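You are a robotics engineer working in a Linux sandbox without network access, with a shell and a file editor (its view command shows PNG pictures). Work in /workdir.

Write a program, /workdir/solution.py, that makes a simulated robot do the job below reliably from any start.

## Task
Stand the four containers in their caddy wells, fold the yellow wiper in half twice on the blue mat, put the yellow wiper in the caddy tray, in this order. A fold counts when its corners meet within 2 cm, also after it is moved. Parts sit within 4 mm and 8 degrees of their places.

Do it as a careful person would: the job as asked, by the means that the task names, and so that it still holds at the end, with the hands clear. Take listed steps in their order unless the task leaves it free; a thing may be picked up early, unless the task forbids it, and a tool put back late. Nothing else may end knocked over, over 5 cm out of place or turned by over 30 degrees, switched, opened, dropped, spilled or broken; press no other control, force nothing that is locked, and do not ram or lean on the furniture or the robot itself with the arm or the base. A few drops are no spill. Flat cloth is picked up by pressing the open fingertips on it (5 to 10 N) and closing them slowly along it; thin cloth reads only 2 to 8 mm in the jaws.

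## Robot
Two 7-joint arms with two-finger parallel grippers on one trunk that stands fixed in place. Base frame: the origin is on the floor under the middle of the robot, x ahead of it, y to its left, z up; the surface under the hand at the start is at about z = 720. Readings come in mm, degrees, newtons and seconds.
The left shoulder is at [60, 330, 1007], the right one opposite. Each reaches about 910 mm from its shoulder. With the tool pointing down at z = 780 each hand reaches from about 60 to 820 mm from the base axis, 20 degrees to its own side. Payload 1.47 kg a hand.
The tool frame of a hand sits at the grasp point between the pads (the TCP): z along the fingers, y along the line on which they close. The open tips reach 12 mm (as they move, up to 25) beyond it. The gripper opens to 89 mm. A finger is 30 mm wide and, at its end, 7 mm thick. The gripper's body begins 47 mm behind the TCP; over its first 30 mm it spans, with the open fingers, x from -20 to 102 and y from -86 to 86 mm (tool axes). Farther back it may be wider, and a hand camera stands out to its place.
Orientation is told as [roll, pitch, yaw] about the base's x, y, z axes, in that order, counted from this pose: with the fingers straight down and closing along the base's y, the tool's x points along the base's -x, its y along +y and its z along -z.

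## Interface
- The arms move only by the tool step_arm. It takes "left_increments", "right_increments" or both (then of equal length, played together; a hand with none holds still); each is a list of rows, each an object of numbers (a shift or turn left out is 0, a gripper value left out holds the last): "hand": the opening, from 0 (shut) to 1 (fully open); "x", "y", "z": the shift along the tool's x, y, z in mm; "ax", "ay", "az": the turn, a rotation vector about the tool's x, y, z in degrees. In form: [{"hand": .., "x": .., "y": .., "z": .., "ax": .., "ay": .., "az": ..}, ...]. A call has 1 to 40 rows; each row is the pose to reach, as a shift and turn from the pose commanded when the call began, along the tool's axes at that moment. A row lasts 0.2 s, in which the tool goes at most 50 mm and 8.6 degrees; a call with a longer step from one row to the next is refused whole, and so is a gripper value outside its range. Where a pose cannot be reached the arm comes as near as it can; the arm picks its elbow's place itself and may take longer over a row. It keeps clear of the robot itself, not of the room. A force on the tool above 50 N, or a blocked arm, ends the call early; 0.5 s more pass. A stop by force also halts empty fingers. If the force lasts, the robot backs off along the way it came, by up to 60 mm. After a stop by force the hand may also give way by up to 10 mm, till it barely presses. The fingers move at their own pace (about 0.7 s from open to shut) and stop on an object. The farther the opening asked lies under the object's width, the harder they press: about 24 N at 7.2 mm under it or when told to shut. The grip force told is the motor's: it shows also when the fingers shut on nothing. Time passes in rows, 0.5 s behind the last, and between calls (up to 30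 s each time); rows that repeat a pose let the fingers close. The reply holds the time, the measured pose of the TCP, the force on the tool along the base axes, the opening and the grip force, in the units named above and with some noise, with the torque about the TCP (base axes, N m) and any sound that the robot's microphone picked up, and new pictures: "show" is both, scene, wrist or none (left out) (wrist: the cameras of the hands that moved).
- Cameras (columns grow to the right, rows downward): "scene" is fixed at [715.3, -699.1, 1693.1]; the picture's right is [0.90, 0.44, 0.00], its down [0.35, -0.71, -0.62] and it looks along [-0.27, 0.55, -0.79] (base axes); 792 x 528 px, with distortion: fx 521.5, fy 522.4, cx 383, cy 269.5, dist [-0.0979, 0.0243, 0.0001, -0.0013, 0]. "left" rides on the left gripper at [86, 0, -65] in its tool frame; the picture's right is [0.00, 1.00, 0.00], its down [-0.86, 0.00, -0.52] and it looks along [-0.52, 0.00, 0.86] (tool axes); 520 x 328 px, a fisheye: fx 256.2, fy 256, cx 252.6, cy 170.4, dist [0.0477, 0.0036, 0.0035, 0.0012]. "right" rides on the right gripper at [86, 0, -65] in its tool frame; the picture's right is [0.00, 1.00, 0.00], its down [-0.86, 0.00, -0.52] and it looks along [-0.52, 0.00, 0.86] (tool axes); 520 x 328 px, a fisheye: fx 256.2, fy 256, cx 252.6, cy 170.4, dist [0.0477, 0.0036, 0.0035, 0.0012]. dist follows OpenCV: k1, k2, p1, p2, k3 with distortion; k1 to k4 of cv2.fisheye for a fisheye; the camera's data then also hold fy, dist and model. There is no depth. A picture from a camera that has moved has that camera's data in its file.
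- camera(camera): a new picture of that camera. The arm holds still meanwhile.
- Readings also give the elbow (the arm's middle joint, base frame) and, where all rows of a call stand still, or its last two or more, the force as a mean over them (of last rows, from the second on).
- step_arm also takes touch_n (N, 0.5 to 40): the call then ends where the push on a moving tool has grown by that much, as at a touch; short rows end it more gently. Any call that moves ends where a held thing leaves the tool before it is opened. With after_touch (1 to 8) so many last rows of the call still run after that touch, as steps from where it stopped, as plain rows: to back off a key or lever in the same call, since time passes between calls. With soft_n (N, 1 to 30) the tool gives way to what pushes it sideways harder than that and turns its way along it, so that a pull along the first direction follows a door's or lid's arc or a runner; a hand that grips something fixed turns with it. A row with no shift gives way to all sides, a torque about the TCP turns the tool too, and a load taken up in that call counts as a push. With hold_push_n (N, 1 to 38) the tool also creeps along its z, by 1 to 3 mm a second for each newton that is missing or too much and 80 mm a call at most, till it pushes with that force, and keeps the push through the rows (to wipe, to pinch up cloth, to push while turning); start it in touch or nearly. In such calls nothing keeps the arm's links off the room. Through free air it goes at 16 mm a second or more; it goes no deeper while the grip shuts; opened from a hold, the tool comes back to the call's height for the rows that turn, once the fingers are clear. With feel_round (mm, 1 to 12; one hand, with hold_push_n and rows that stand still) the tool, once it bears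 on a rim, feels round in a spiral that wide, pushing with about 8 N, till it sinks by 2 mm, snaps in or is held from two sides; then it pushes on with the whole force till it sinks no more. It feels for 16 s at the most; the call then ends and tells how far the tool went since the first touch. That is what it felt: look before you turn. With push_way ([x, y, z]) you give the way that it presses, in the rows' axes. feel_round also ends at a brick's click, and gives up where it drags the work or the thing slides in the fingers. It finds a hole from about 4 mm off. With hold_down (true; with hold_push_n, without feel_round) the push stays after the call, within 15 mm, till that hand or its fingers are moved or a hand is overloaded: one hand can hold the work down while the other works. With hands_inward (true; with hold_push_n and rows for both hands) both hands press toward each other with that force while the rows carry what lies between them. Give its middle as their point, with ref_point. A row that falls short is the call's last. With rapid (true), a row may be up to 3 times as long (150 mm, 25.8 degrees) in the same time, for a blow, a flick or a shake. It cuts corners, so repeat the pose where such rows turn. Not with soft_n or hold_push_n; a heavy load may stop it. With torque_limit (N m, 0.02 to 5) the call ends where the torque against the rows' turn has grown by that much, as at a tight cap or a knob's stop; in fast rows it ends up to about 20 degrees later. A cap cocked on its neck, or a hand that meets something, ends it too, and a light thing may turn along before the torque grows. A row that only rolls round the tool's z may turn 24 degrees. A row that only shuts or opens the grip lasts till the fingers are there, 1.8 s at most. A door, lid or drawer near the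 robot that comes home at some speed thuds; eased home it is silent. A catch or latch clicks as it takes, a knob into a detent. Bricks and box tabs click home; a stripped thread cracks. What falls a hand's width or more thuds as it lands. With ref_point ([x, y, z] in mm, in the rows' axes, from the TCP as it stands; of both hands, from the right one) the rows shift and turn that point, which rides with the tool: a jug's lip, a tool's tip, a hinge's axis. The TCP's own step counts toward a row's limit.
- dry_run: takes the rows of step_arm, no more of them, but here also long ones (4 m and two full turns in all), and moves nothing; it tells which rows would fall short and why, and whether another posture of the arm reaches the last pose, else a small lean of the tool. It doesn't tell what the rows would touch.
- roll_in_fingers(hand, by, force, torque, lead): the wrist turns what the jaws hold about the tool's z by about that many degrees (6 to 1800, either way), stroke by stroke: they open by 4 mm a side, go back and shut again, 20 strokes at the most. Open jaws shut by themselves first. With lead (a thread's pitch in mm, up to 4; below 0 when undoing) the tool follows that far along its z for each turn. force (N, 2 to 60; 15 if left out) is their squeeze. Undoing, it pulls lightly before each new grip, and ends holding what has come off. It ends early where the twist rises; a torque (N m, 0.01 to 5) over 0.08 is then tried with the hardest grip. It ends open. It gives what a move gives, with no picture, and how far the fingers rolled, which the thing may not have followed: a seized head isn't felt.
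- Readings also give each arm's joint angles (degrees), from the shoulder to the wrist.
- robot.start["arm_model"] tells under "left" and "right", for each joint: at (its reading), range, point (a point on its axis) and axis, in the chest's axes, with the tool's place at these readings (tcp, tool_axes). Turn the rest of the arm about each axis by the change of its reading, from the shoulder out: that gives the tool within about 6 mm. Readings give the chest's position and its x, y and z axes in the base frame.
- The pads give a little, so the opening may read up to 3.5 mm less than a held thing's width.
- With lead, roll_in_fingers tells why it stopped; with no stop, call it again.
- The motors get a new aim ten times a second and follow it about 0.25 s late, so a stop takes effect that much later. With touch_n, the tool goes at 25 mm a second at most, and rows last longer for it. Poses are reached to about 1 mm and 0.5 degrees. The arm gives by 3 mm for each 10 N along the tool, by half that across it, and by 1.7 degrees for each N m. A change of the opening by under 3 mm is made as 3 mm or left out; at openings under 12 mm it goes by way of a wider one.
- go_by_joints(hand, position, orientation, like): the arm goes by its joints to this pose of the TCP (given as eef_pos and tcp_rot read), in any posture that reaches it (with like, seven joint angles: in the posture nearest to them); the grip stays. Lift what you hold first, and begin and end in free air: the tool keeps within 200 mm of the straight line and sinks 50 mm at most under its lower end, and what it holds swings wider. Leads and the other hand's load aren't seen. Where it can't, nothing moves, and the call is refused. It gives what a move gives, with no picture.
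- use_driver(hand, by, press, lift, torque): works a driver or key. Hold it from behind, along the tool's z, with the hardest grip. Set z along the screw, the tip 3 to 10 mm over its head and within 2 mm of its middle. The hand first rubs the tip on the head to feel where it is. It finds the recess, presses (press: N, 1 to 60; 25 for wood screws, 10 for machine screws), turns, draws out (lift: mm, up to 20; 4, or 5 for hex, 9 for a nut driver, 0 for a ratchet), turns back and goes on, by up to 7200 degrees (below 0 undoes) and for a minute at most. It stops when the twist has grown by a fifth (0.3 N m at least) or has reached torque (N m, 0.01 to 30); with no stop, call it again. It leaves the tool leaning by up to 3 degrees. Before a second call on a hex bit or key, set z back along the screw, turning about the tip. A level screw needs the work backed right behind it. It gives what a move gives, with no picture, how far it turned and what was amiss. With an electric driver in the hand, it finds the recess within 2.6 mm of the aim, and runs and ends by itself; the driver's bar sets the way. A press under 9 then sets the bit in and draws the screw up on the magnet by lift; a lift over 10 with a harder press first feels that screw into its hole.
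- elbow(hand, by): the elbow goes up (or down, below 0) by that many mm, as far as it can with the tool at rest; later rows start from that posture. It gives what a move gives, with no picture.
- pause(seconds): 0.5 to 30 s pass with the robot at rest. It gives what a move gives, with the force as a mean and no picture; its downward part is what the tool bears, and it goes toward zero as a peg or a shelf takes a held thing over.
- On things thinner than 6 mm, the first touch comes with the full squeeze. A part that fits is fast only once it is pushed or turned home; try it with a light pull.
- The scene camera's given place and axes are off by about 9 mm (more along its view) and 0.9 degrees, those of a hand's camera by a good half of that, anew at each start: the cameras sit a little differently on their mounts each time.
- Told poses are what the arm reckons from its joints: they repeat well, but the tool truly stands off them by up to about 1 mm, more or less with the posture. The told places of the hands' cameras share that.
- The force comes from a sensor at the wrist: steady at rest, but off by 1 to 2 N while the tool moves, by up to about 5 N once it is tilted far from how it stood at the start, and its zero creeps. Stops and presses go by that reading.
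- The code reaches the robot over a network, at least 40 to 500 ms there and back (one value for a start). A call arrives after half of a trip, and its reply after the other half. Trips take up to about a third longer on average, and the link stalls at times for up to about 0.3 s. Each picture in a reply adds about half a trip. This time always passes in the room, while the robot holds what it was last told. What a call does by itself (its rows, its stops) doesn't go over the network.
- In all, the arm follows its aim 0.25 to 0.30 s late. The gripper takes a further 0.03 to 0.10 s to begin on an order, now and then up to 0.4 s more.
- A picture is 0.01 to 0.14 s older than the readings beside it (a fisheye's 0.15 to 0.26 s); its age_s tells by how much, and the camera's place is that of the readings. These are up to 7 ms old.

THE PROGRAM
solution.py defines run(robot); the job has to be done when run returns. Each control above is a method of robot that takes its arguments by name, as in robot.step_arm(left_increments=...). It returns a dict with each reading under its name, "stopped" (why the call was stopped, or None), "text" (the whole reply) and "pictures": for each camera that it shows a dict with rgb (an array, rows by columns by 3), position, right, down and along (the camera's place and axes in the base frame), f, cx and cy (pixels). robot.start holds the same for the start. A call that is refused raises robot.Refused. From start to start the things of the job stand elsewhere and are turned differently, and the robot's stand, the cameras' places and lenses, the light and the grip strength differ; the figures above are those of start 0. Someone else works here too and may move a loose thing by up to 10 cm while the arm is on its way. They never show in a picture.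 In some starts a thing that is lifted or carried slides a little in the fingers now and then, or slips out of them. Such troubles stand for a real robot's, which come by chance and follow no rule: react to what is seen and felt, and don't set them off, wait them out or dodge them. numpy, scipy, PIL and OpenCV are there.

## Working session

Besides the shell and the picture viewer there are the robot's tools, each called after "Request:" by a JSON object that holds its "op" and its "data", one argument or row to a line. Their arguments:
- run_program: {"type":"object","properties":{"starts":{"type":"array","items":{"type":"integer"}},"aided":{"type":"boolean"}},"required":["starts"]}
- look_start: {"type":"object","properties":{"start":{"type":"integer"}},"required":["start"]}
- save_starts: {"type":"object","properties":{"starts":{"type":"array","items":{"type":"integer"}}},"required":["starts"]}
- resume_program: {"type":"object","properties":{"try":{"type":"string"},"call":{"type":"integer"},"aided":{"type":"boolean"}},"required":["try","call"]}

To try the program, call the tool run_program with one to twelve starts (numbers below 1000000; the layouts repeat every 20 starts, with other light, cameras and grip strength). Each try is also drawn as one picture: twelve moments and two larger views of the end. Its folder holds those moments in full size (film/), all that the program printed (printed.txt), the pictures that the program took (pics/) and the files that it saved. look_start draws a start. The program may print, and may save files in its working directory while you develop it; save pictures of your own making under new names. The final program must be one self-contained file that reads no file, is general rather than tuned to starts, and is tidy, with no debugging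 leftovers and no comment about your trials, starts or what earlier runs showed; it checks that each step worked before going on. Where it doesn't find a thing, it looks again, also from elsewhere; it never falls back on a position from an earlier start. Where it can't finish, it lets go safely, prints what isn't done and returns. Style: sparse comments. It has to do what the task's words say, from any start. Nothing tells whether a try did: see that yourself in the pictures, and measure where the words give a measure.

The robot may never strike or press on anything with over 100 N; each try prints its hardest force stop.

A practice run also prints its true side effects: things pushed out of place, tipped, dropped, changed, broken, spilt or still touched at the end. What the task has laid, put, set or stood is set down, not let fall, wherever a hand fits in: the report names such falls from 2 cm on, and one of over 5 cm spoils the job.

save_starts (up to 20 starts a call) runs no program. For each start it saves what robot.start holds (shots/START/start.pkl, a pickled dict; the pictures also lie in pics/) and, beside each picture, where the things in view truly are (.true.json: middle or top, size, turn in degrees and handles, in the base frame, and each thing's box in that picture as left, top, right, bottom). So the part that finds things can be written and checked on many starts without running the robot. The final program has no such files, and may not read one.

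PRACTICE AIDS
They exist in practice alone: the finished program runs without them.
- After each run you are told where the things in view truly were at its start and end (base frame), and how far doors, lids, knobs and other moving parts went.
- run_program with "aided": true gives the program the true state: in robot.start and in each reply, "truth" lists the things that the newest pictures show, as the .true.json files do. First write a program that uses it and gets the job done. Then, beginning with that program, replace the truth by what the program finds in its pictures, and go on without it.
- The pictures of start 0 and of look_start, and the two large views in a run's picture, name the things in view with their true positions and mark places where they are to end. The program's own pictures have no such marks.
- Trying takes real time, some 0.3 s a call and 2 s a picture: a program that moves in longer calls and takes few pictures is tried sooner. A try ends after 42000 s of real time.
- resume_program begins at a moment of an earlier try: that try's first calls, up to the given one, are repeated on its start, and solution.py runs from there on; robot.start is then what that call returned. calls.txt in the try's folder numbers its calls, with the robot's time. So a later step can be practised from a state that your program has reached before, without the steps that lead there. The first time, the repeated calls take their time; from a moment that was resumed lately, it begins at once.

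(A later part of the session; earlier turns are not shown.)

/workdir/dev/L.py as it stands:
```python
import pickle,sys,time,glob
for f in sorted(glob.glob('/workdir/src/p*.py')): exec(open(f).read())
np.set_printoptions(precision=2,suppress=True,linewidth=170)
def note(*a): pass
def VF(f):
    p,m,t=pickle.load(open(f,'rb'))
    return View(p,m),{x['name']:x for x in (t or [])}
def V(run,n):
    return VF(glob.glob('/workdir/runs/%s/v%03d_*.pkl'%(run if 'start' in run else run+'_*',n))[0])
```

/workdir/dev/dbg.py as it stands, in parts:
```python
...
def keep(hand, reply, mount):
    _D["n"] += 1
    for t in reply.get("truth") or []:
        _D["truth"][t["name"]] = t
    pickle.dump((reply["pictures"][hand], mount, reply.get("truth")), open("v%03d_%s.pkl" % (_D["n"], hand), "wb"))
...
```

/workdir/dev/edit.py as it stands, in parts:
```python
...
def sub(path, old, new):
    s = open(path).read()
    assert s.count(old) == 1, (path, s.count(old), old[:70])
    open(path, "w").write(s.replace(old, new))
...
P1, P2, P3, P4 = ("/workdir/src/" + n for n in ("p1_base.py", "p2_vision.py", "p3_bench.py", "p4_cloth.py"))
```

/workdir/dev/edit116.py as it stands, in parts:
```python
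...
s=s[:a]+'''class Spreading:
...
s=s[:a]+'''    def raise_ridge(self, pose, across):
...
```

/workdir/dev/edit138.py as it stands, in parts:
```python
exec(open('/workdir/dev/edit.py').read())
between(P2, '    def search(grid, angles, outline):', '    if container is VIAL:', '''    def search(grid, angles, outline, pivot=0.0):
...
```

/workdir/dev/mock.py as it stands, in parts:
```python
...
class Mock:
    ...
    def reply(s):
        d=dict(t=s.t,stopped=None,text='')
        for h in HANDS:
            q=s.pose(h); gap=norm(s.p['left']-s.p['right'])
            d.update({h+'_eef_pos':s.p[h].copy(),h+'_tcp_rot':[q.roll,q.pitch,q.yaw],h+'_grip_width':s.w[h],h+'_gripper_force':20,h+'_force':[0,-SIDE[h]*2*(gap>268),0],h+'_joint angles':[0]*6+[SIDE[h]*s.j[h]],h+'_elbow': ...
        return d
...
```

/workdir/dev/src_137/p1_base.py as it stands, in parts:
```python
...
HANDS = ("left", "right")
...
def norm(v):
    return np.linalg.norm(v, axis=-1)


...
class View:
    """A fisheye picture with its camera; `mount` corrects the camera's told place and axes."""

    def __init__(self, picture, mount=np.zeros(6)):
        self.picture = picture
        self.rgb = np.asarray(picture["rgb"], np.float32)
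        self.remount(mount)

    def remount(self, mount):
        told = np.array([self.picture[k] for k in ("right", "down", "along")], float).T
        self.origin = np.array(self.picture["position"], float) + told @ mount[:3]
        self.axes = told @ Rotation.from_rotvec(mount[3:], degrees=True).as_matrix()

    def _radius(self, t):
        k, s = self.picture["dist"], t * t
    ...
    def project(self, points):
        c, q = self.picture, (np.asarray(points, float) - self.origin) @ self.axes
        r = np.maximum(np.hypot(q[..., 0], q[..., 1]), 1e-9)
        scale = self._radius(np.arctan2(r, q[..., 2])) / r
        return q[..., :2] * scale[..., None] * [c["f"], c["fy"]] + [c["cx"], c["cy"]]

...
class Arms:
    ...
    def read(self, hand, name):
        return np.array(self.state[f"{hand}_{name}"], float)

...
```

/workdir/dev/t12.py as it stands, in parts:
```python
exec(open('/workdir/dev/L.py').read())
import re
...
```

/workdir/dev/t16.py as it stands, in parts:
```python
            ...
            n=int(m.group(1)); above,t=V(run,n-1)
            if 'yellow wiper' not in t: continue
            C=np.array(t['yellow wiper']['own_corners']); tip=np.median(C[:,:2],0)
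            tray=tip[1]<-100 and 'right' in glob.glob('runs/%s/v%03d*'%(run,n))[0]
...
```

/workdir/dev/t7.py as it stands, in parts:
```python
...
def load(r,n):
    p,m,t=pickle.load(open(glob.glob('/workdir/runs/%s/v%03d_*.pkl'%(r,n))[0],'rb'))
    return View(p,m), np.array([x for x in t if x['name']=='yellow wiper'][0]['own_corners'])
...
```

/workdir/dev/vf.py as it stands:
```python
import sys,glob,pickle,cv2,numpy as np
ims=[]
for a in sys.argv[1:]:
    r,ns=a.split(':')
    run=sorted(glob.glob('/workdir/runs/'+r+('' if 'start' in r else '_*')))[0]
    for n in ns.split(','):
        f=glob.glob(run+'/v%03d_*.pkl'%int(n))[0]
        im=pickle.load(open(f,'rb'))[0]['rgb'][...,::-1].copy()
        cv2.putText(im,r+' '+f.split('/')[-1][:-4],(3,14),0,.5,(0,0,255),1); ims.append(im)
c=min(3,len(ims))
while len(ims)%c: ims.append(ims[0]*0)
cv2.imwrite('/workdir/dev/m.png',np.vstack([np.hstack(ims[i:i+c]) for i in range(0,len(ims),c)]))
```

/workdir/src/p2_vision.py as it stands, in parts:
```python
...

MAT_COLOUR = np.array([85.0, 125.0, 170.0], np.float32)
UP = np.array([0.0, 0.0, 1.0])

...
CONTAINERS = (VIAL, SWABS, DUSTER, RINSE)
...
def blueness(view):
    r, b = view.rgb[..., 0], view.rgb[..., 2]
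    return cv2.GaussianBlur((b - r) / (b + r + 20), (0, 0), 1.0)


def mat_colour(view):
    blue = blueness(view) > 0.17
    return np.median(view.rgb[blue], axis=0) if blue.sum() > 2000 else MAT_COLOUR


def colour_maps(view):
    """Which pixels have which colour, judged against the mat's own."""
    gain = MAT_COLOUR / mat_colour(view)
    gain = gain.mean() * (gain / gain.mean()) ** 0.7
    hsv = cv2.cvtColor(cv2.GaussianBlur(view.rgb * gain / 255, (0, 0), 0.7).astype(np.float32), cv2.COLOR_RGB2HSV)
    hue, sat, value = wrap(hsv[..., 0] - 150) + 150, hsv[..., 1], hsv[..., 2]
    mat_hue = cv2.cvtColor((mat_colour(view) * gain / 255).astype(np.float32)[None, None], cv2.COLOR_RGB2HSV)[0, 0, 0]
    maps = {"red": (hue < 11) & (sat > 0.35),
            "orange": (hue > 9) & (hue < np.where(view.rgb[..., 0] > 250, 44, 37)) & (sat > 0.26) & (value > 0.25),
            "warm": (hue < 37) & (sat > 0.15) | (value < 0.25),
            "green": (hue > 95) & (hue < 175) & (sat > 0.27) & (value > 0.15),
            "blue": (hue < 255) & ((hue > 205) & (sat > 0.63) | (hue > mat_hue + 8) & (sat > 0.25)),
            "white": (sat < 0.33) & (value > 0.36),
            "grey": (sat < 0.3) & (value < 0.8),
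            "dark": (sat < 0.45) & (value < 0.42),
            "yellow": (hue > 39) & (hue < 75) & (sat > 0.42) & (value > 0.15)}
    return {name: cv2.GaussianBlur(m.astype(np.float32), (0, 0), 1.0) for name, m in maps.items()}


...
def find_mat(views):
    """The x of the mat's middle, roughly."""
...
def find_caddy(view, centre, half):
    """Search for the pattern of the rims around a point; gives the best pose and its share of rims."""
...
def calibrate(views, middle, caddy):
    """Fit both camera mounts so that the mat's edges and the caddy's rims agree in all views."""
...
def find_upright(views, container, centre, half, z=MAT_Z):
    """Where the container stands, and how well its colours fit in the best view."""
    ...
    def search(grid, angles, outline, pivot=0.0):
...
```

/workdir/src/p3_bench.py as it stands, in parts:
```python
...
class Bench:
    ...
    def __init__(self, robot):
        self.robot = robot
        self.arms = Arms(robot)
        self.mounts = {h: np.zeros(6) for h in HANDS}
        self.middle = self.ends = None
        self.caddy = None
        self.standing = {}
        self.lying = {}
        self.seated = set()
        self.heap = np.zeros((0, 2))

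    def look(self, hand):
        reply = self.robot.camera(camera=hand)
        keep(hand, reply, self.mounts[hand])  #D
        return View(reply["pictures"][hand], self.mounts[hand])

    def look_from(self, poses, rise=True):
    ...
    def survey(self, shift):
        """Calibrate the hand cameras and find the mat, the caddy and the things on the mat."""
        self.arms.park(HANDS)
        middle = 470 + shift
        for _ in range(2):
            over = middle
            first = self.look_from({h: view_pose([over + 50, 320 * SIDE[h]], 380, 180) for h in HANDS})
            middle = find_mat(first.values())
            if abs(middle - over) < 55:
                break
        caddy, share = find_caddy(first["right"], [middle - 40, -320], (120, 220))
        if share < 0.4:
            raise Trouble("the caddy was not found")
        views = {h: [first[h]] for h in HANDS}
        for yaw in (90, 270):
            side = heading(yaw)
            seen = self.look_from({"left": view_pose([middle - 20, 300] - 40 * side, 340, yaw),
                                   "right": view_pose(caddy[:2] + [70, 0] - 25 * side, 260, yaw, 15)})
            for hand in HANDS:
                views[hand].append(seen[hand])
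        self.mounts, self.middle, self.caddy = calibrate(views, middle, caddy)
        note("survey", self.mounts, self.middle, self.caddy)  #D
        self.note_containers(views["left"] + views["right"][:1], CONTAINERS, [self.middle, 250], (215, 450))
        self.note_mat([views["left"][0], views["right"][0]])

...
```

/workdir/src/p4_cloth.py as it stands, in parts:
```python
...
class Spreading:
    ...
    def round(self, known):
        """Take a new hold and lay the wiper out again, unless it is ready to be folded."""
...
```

```bash
cd /workdir; cat > dev/vz.py <<'E'
exec(open('/workdir/dev/L.py').read())
ims=[]
for a in sys.argv[1:]:
    r,ns=a.split(':')
    for n in ns.split(','):
        v,t=V(r,int(n)); C=np.array(t['yellow wiper']['own_corners']); uv=v.project(C); c=np.median(uv,0); S=4; H=48
        M=np.array([[S,0,S*(H-c[0])],[0,S,S*(H-c[1])]])
        im=cv2.warpAffine(v.rgb[...,::-1].astype(np.uint8),M,(2*H*S,2*H*S),flags=cv2.INTER_CUBIC)
        for i,p in enumerate(uv):
            q=tuple((M@[*p,1]).round().astype(int).tolist()); cv2.circle(im,q,2,(0,0,255),-1); cv2.putText(im,'%d:%d'%(i,C[i,2]-720),(q[0]+4,q[1]),0,.4,(0,0,255),1)
        cv2.putText(im,r+' '+n,(3,14),0,.5,(0,0,255),1); ims.append(im)
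c=min(4,len(ims))
while len(ims)%c: ims.append(ims[0]*0)
cv2.imwrite('/workdir/dev/m.png',np.vstack([np.hstack(ims[i:i+c]) for i in range(0,len(ims),c)]))
E
python3 dev/vz.py 138_start32:62,63 127_start14:81,82 138_start39:87,88 137_start28:58,59
```

```text
(no output)
```

View /workdir/dev/m.png

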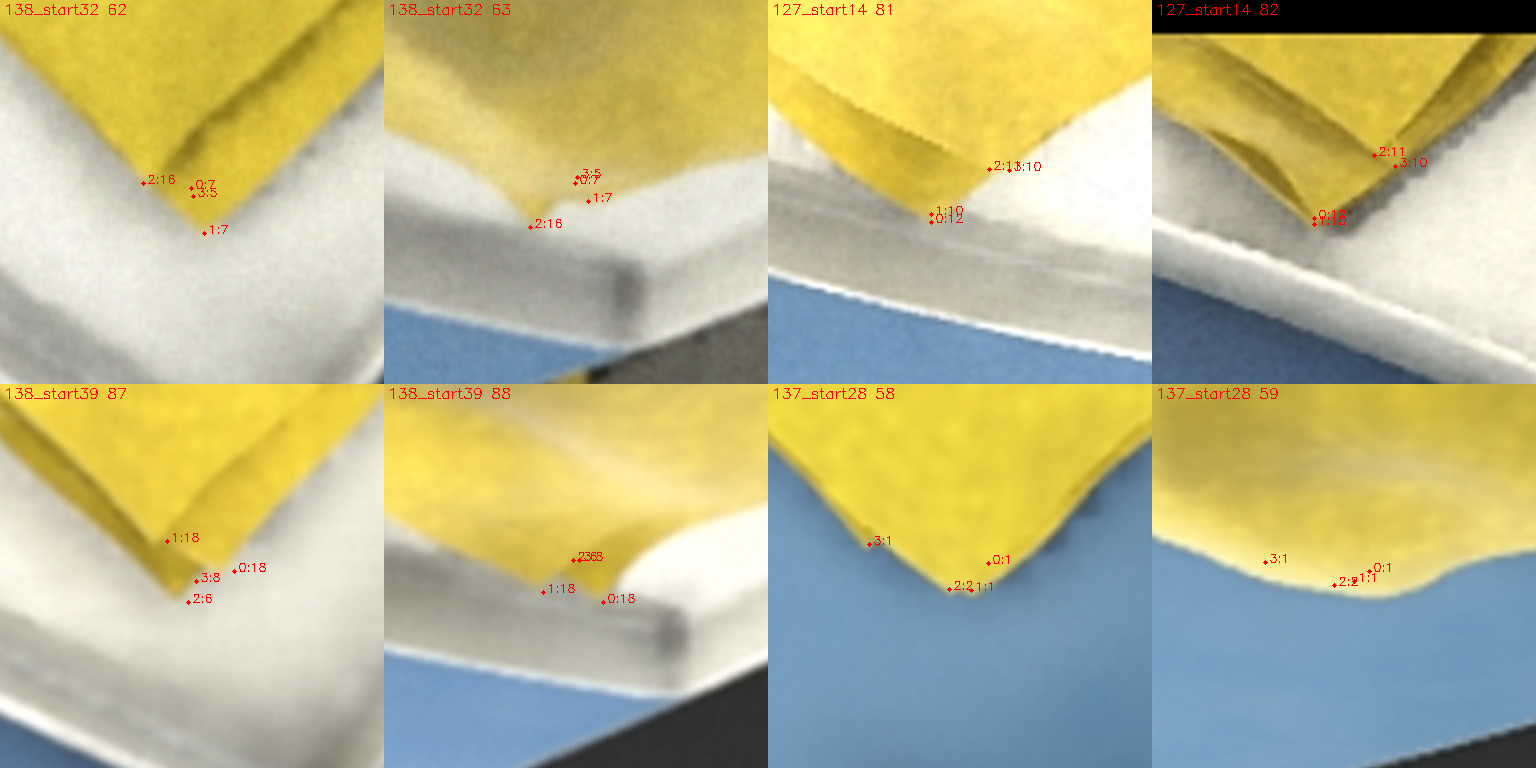

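```bash
cd /workdir; cat dev/cm.py; python3 dev/cm.py 225 138_start32@4: ; cp dev/m.png dev/m1.png; python3 dev/cm.py 225 138_start29; cp dev/m.png dev/m2.png
```

```text
import sys,glob,cv2,numpy as np
# cm.py size pattern [pattern..] : one row of cloth top views per run folder
S=int(sys.argv[1]); rows=[]
for pat in sys.argv[2:]:
    pat,_,sl=pat.partition('@')
    for d in sorted(glob.glob('/workdir/runs/'+pat+('' if 'start' in pat else '_*'))):
        f=sorted(glob.glob(d+'/c*.png'))
        if sl: f=eval('f['+sl+']')
        ims=[cv2.resize(cv2.imread(x),(S,S),interpolation=cv2.INTER_AREA) for x in f]
        n=1560//S
        for i in range(0,len(ims),n):
            r=np.hstack((ims[i:i+n]+[ims[0]*0]*n)[:n]); cv2.putText(r,d.split('start')[-1],(3,S-5),0,.5,(255,0,255),2); rows.append(r)
im=np.vstack(rows); w=np.flatnonzero(im.any((0,2))).max()+1
cv2.imwrite('/workdir/dev/m.png',im[:,:w])
```

View /workdir/dev/m1.png

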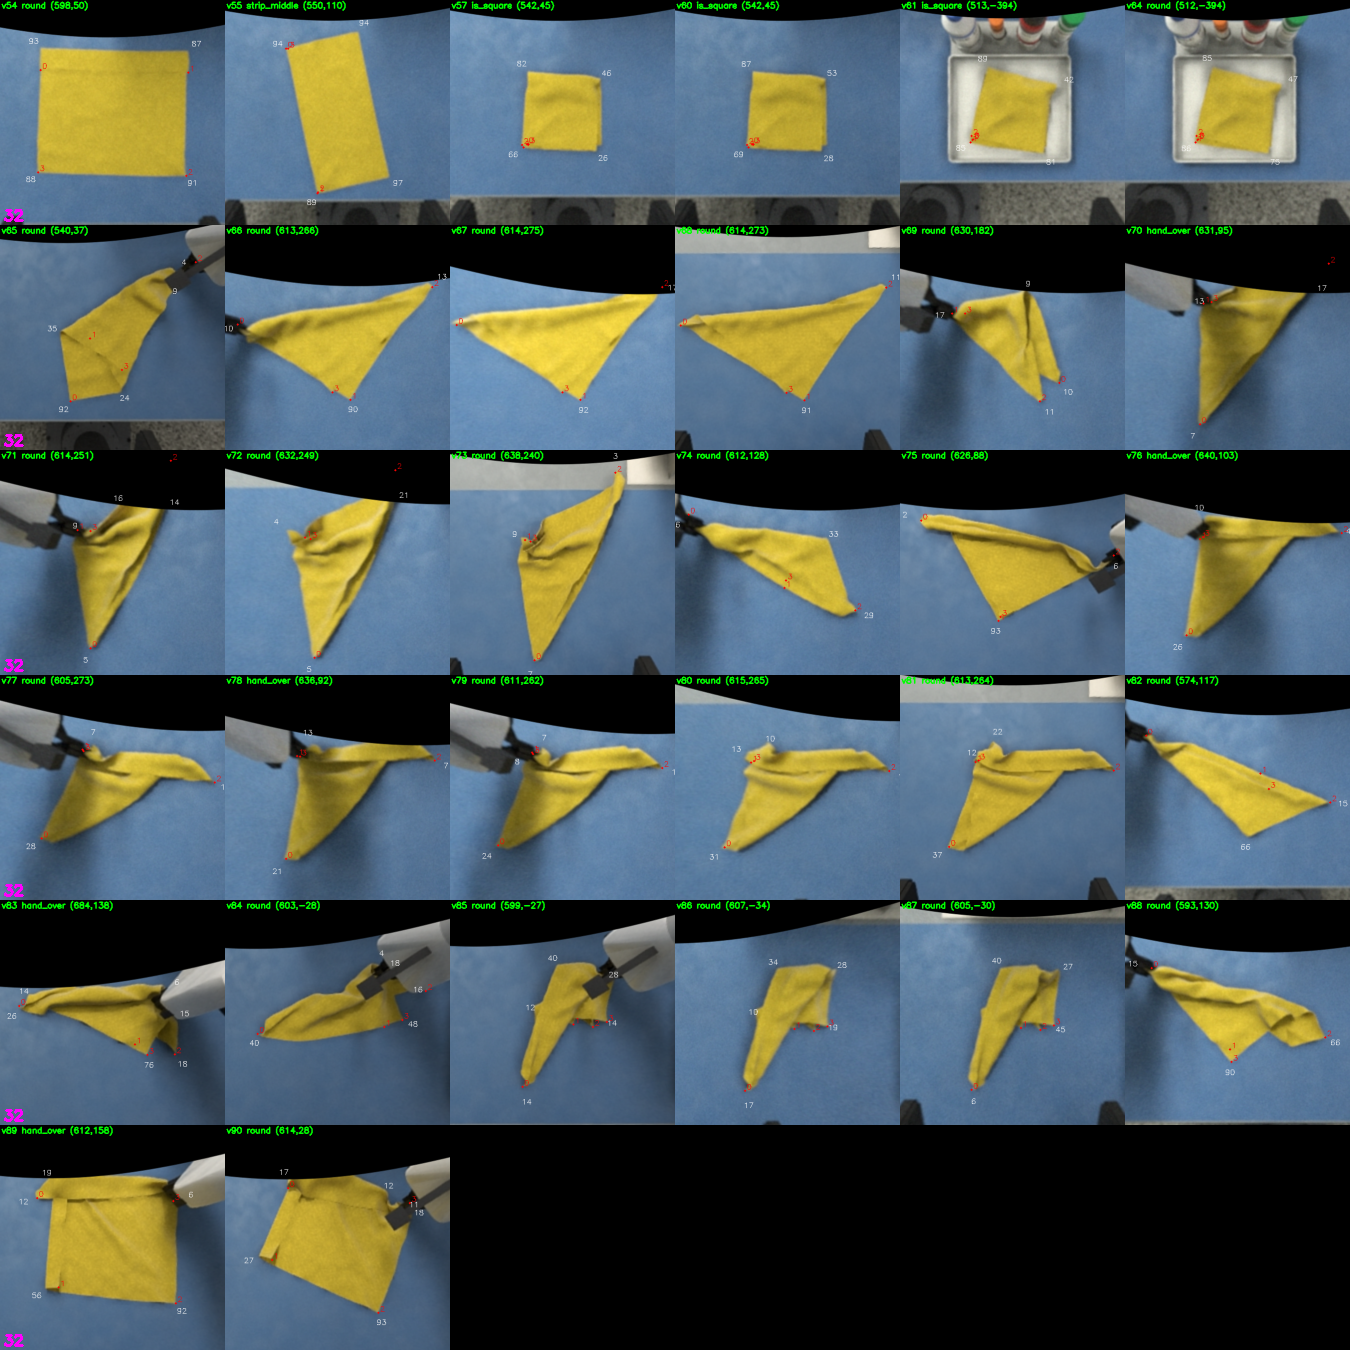

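View /workdir/dev/m2.png

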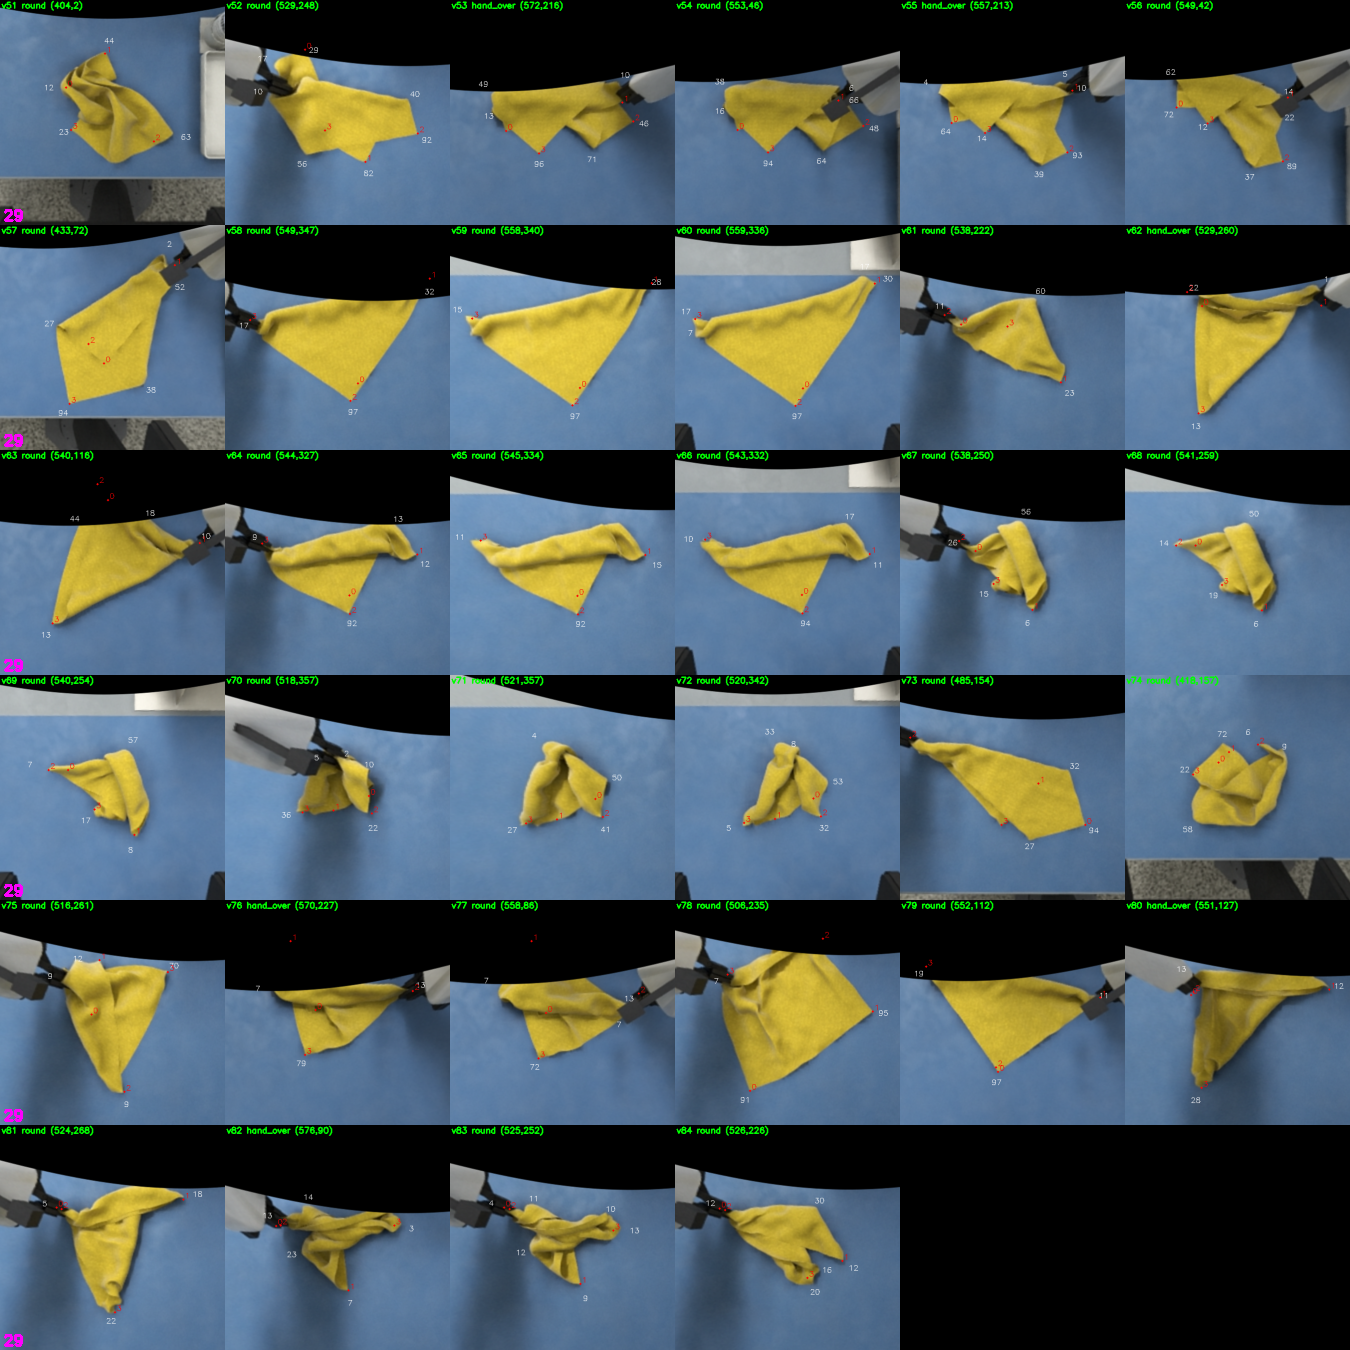

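```bash
cd /workdir; cp -r src dev/src_138; cat dev/edit.py; cat > dev/edit139.py <<'E'
exec(open('/workdir/dev/edit.py').read())
# white balance
sub(P1,'''    """A fisheye picture with its camera; `mount` corrects the camera's told place and axes."""

    def __init__(self, picture, mount=np.zeros(6)):
        self.picture = picture
        self.rgb = np.asarray(picture["rgb"], np.float32)
''','''    """A fisheye picture with its camera; `mount` corrects the camera's told place and axes, `gain` its colour cast."""

    def __init__(self, picture, mount, gain):
        self.picture = picture
        self.rgb = (np.asarray(picture["rgb"]) * gain).astype(np.float32)
''')
sub(P2,'''MAT_COLOUR = np.array([85.0, 125.0, 170.0], np.float32)
''','''MAT_COLOUR = np.array([100.0, 130.0, 166.0])
''')
sub(P2,'''def mat_colour(view):
    blue = blueness(view) > 0.17
    return np.median(view.rgb[blue], axis=0) if blue.sum() > 2000 else MAT_COLOUR
''','''def white_balance(view):
    """The gains that give the bluest wide area of a picture the mat's hue."""
    lit = (view.rgb.min(-1) > 40) & (view.rgb.max(-1) < 252)
    blue = blueness(view)[lit]
    gain = MAT_COLOUR / np.median(view.rgb[lit][blue > np.percentile(blue, 90) - 0.03], axis=0)
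    return gain / gain[1]


def mat_colour(view):
    blue = blueness(view) > 0.17
    return np.median(view.rgb[blue], axis=0) if blue.sum() > 2000 else MAT_COLOUR
''')
sub(P2,'''    gain = MAT_COLOUR / mat_colour(view)
    gain = gain.mean() * (gain / gain.mean()) ** 0.7
''','''    gain = MAT_COLOUR * [0.85, 0.96, 1.02] / mat_colour(view)
    gain = gain.mean() * (gain / gain.mean()) ** 0.7
''')
sub(P2,'np.where(view.rgb[..., 0] > 250, 44, 37)','np.where(view.picture["rgb"][..., 0] > 250, 44, 37)')
sub(P3,'''        self.mounts = {h: np.zeros(6) for h in HANDS}
''','''        self.mounts = {h: np.zeros(6) for h in HANDS}
        self.gains = {h: np.ones(3) for h in HANDS}
''')
sub(P3,'''        keep(hand, reply, self.mounts[hand])  #D
        return View(reply["pictures"][hand], self.mounts[hand])
''','''        keep(hand, reply, self.mounts[hand])  #D
        return View(reply["pictures"][hand], self.mounts[hand], self.gains[hand])
''')
sub(P3,'''            middle = find_mat(first.values())
''','''            self.gains = {h: white_balance(View(v.picture, self.mounts[h], 1.0)) for h, v in first.items()}
            first = {h: View(v.picture, self.mounts[h], self.gains[h]) for h, v in first.items()}
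            middle = find_mat(first.values())
''')
sub(P3,'note("survey", self.mounts,','note("survey", {h: g.round(2).tolist() for h, g in self.gains.items()}, self.mounts,')
E
python3 dev/edit139.py
cat > dev/L.py <<'E'
import pickle,sys,time,glob,os
for f in sorted(glob.glob('/workdir/src/p*.py')): exec(open(f).read())
np.set_printoptions(precision=2,suppress=True,linewidth=170)
def note(*a): pass
_G={}
def gain_of(f):
    d,h=os.path.dirname(f),f[:-4].split('_')[-1]
    if (d,h) not in _G:
        p=pickle.load(open(sorted(glob.glob(d+'/v*_%s.pkl'%h))[0],'rb'))[0]
        _G[d,h]=white_balance(View(p,np.zeros(6),1.0))
    return _G[d,h]
def VF(f):
    p,m,t=pickle.load(open(f,'rb'))
    return View(p,m,gain_of(f)),{x['name']:x for x in (t or [])}
def V(run,n):
    return VF(glob.glob('/workdir/runs/%s/v%03d_*.pkl'%(run if 'start' in run else run+'_*',n))[0])
E
cat > dev/t17.py <<'E'
exec(open('dev/L.py').read())
import re
def degrade(p,cast,expo,blur,noise,rng):
    im=p['rgb'].astype(np.float32)
    if blur: im=cv2.GaussianBlur(im,(0,0),blur)
    im=im*np.array(cast)*expo+rng.normal(0,noise,im.shape)
    return dict(p,rgb=np.clip(im,0,255).astype(np.uint8))
cases=eval(sys.argv[1]); rng=np.random.default_rng(0)
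for log in sorted(glob.glob('runs/%s/log.txt'%sys.argv[2])):
  run=log.split('/')[1]; txt=open(log).read()
  m=re.search(r"see .*\('v(\d+)'",txt)
  if not m:
    v,t=V(run,2); print(run,find_mat([V(run,1)[0],v]),find_caddy(v,[440,-320],(120,220))); continue
  n=int(m.group(1))
  for case in cases:
    raw=[V(run,k) for k in range(n-5,n+1)]; T={}
    for _,t in raw: T.update(t)
    pics=[degrade(v.picture,*case,rng) for v,_ in raw]
    g=[white_balance(View(pics[i],np.zeros(6),1.0)) for i in (0,1)]
    views={h:[View(p,np.zeros(6),g[i]) for p in pics[i::2]] for i,h in enumerate(HANDS)}
    middle=find_mat([views[h][0] for h in HANDS])
    caddy,share=find_caddy(views['right'][0],[middle-40,-320],(120,220))
    try: mounts,middle,caddy=calibrate(views,middle,caddy)
    except Trouble as e: print(run,case,share,e); continue
    c=T['wipe-down caddy']['centre']
    out=[]
    for k in CONTAINERS:
        spot,fit=find_upright(views['left']+views['right'][:1],k,[middle,250],(215,450))
        out.append('%.0f/%.2f'%(norm(spot-T[k.name]['centre'][:2]),fit))
    print(run,case,g[0],g[1],'share %.2f'%share,caddy-[c[0]-36,c[1],0],out)
E
time python3 dev/t17.py "[((1,1,1),1,0,0)]" "138_*"
```

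```text
import re
def sub(path, old, new):
    s = open(path).read()
    assert s.count(old) == 1, (path, s.count(old), old[:70])
    open(path, "w").write(s.replace(old, new))
def between(path, a, b, new):
    s = open(path).read()
    assert s.count(a) == 1, (path, s.count(a), a)
    i = s.index(a); j = s.index(b, i + 1)
    open(path, "w").write(s[:i] + new + s[j:])
P1, P2, P3, P4 = ("/workdir/src/" + n for n in ("p1_base.py", "p2_vision.py", "p3_bench.py", "p4_cloth.py"))
138_start20 ((1, 1, 1), 1, 0, 0) [1.07 1.   0.96] [1.   1.   1.02] share 0.59 [ 0.16 -0.17  0.01] ['0/0.93', '0/0.96', '0/0.76', '0/0.98']
138_start26 ((1, 1, 1), 1, 0, 0) [1.   1.   0.99] [1.04 1.   1.  ] share 0.80 [-0.33  0.62 -0.11] ['2/0.96', '0/0.92', '2/0.89', '1/0.93']
138_start27 ((1, 1, 1), 1, 0, 0) [1.04 1.   1.01] [1.05 1.   1.02] share 0.90 [ 0.02  1.05 -0.07] ['1/0.92', '1/0.94', '2/0.98', '1/0.98']
138_start29 ((1, 1, 1), 1, 0, 0) [1.04 1.   0.98] [1.03 1.   0.99] share 0.69 [-0.17  0.26 -0.04] ['1/0.92', '1/0.94', '1/0.91', '2/0.99']
138_start30 ((1, 1, 1), 1, 0, 0) [0.92 1.   1.11] [0.97 1.   1.1 ] share 0.89 [0.47 0.34 0.06] ['1/0.94', '1/0.97', '1/0.95', '1/0.92']
138_start32 ((1, 1, 1), 1, 0, 0) [1.02 1.   0.99] [1.04 1.   0.99] share 0.76 [0.28 0.31 0.  ] ['0/0.80', '1/0.94', '1/0.93', '1/0.95']
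138_start33 ((1, 1, 1), 1, 0, 0) [1.08 1.   0.94] [0.99 1.   1.  ] share 0.46 [-0.07  0.73 -0.02] ['2/0.94', '1/0.93', '5/0.95', '2/0.97']
138_start34 ((1, 1, 1), 1, 0, 0) [1.07 1.   0.97] [1.   1.   1.05] share 0.46 [1.18 0.64 0.1 ] ['1/0.93', '1/0.96', '2/0.83', '1/0.95']
138_start35 476.0 (array([ 419.14, -338.11,   -0.18]), np.float64(0.73))
138_start36 ((1, 1, 1), 1, 0, 0) [1.05 1.   1.01] [1.   1.   1.05] share 0.83 [ 0.15 -0.16  0.07] ['1/0.87', '2/0.85', '1/0.75', '1/0.99']
138_start38 ((1, 1, 1), 1, 0, 0) [1.09 1.   0.99] [1.06 1.   1.  ] share 0.94 [0.48 0.69 0.03] ['1/0.89', '0/0.88', '1/0.97', '1/0.95']
138_start39 ((1, 1, 1), 1, 0, 0) [1.04 1.   0.97] [1.02 1.   1.  ] share 0.40 [ 0.77  1.42 -0.09] ['1/0.95', '1/0.96', '1/0.79', '0/0.98']
real	0m20.956s
user	0m23.089s
sys	0m0.902s
```

```bash
cd /workdir; python3 dev/vf.py 138_start39:2,4 138_start33:2 138_start34:2 138_start38:2 138_start35:2; time python3 dev/t17.py "[((1.25,1,.78),1,0,0),((.8,1,1.25),1,0,0),((1,1,1),1.35,0,1),((1,1,1),.6,0,3),((1,1,1),1,1.0,2)]" "138_start3[3489]"
```

```text
138_start33 ((1.25, 1, 0.78), 1, 0, 0) [0.86 1.   1.21] [0.79 1.   1.3 ] share 0.49 [-0.22  0.75 -0.07] ['2/0.94', '1/0.93', '5/0.95', '2/0.96']
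138_start33 ((0.8, 1, 1.25), 1, 0, 0) [1.35 1.   0.76] [1.24 1.   0.8 ] share 0.47 [-0.07  0.72 -0.02] ['2/0.93', '1/0.93', '5/0.95', '2/0.95']
138_start33 ((1, 1, 1), 1.35, 0, 1) [1.08 1.   0.94] [0.99 1.   1.01] share 0.48 [-0.28  0.74 -0.08] ['2/0.92', '1/0.92', '5/0.95', '2/0.94']
138_start33 ((1, 1, 1), 0.6, 0, 3) [1.08 1.   0.95] [0.99 1.   1.  ] share 0.48 [-0.06  0.73 -0.02] ['2/0.94', '1/0.92', '5/0.94', '2/0.94']
138_start33 ((1, 1, 1), 1, 1.0, 2) [1.08 1.   0.95] [0.99 1.   1.01] share 0.43 [-0.02  0.7  -0.02] ['2/0.93', '1/0.92', '5/0.92', '2/0.94']
138_start34 ((1.25, 1, 0.78), 1, 0, 0) [0.86 1.   1.25] [0.79 1.   1.34] share 0.39 [1.02 0.56 0.11] ['1/0.93', '1/0.96', '2/0.85', '1/0.95']
138_start34 ((0.8, 1, 1.25), 1, 0, 0) [1.34 1.   0.78] [1.25 1.   0.84] share 0.47 [1.18 0.63 0.1 ] ['1/0.93', '1/0.96', '2/0.83', '1/0.94']
138_start34 ((1, 1, 1), 1.35, 0, 1) [1.07 1.   0.96] [0.99 1.   1.04] share 0.23 [  68.29 -292.55  -29.9 ] ['1/0.93', '1/0.96', '2/0.84', '1/0.95']
138_start34 ((1, 1, 1), 0.6, 0, 3) [1.07 1.   0.99] [1.   1.   1.04] share 0.45 [1.18 0.61 0.12] ['1/0.92', '1/0.96', '2/0.76', '1/0.92']
138_start34 ((1, 1, 1), 1, 1.0, 2) [1.08 1.   0.97] [0.99 1.   1.04] share 0.47 [1.23 0.61 0.11] ['1/0.92', '1/0.96', '2/0.81', '1/0.91']
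138_start38 ((1.25, 1, 0.78), 1, 0, 0) [0.88 1.   1.27] [0.84 1.   1.28] share 0.94 [0.39 0.72 0.01] ['1/0.90', '0/0.89', '1/0.97', '1/0.93']
138_start38 ((0.8, 1, 1.25), 1, 0, 0) [1.36 1.   0.79] [1.33 1.   0.8 ] share 0.94 [0.48 0.68 0.03] ['1/0.89', '0/0.87', '1/0.97', '1/0.92']
138_start38 ((1, 1, 1), 1.35, 0, 1) [1.09 1.   0.99] [1.06 1.   0.99] share 0.92 [0.41 0.7  0.  ] ['1/0.89', '0/0.86', '1/0.97', '1/0.92']
138_start38 ((1, 1, 1), 0.6, 0, 3) [1.09 1.   0.98] [1.07 1.   1.  ] share 0.96 [0.47 0.7  0.03] ['1/0.91', '0/0.90', '1/0.97', '1/0.93']
138_start38 ((1, 1, 1), 1, 1.0, 2) [1.09 1.   0.99] [1.06 1.   0.99] share 0.95 [0.54 0.65 0.05] ['1/0.90', '0/0.88', '1/0.96', '1/0.96']
138_start39 ((1.25, 1, 0.78), 1, 0, 0) [0.84 1.   1.24] [0.82 1.   1.29] share 0.39 [ 0.64  1.5  -0.12] ['1/0.95', '1/0.96', '1/0.78', '0/0.98']
138_start39 ((0.8, 1, 1.25), 1, 0, 0) [1.31 1.   0.78] [1.28 1.   0.8 ] share 0.40 [ 0.77  1.42 -0.09] ['1/0.95', '1/0.95', '1/0.78', '0/0.98']
138_start39 ((1, 1, 1), 1.35, 0, 1) [1.05 1.   0.97] [1.02 1.   0.99] share 0.39 [ 0.59  1.54 -0.15] ['1/0.95', '1/0.97', '1/0.78', '0/0.92']
138_start39 ((1, 1, 1), 0.6, 0, 3) [1.04 1.   0.96] [1.03 1.   1.  ] share 0.38 [ 0.75  1.42 -0.09] ['1/0.95', '1/0.96', '1/0.78', '0/0.98']
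138_start39 ((1, 1, 1), 1, 1.0, 2) [1.05 1.   0.97] [1.01 1.   0.99] share 0.39 [ 0.84  1.38 -0.07] ['1/0.95', '2/0.96', '1/0.75', '1/0.96']
real	0m36.558s
user	0m40.482s
sys	0m1.329s
```

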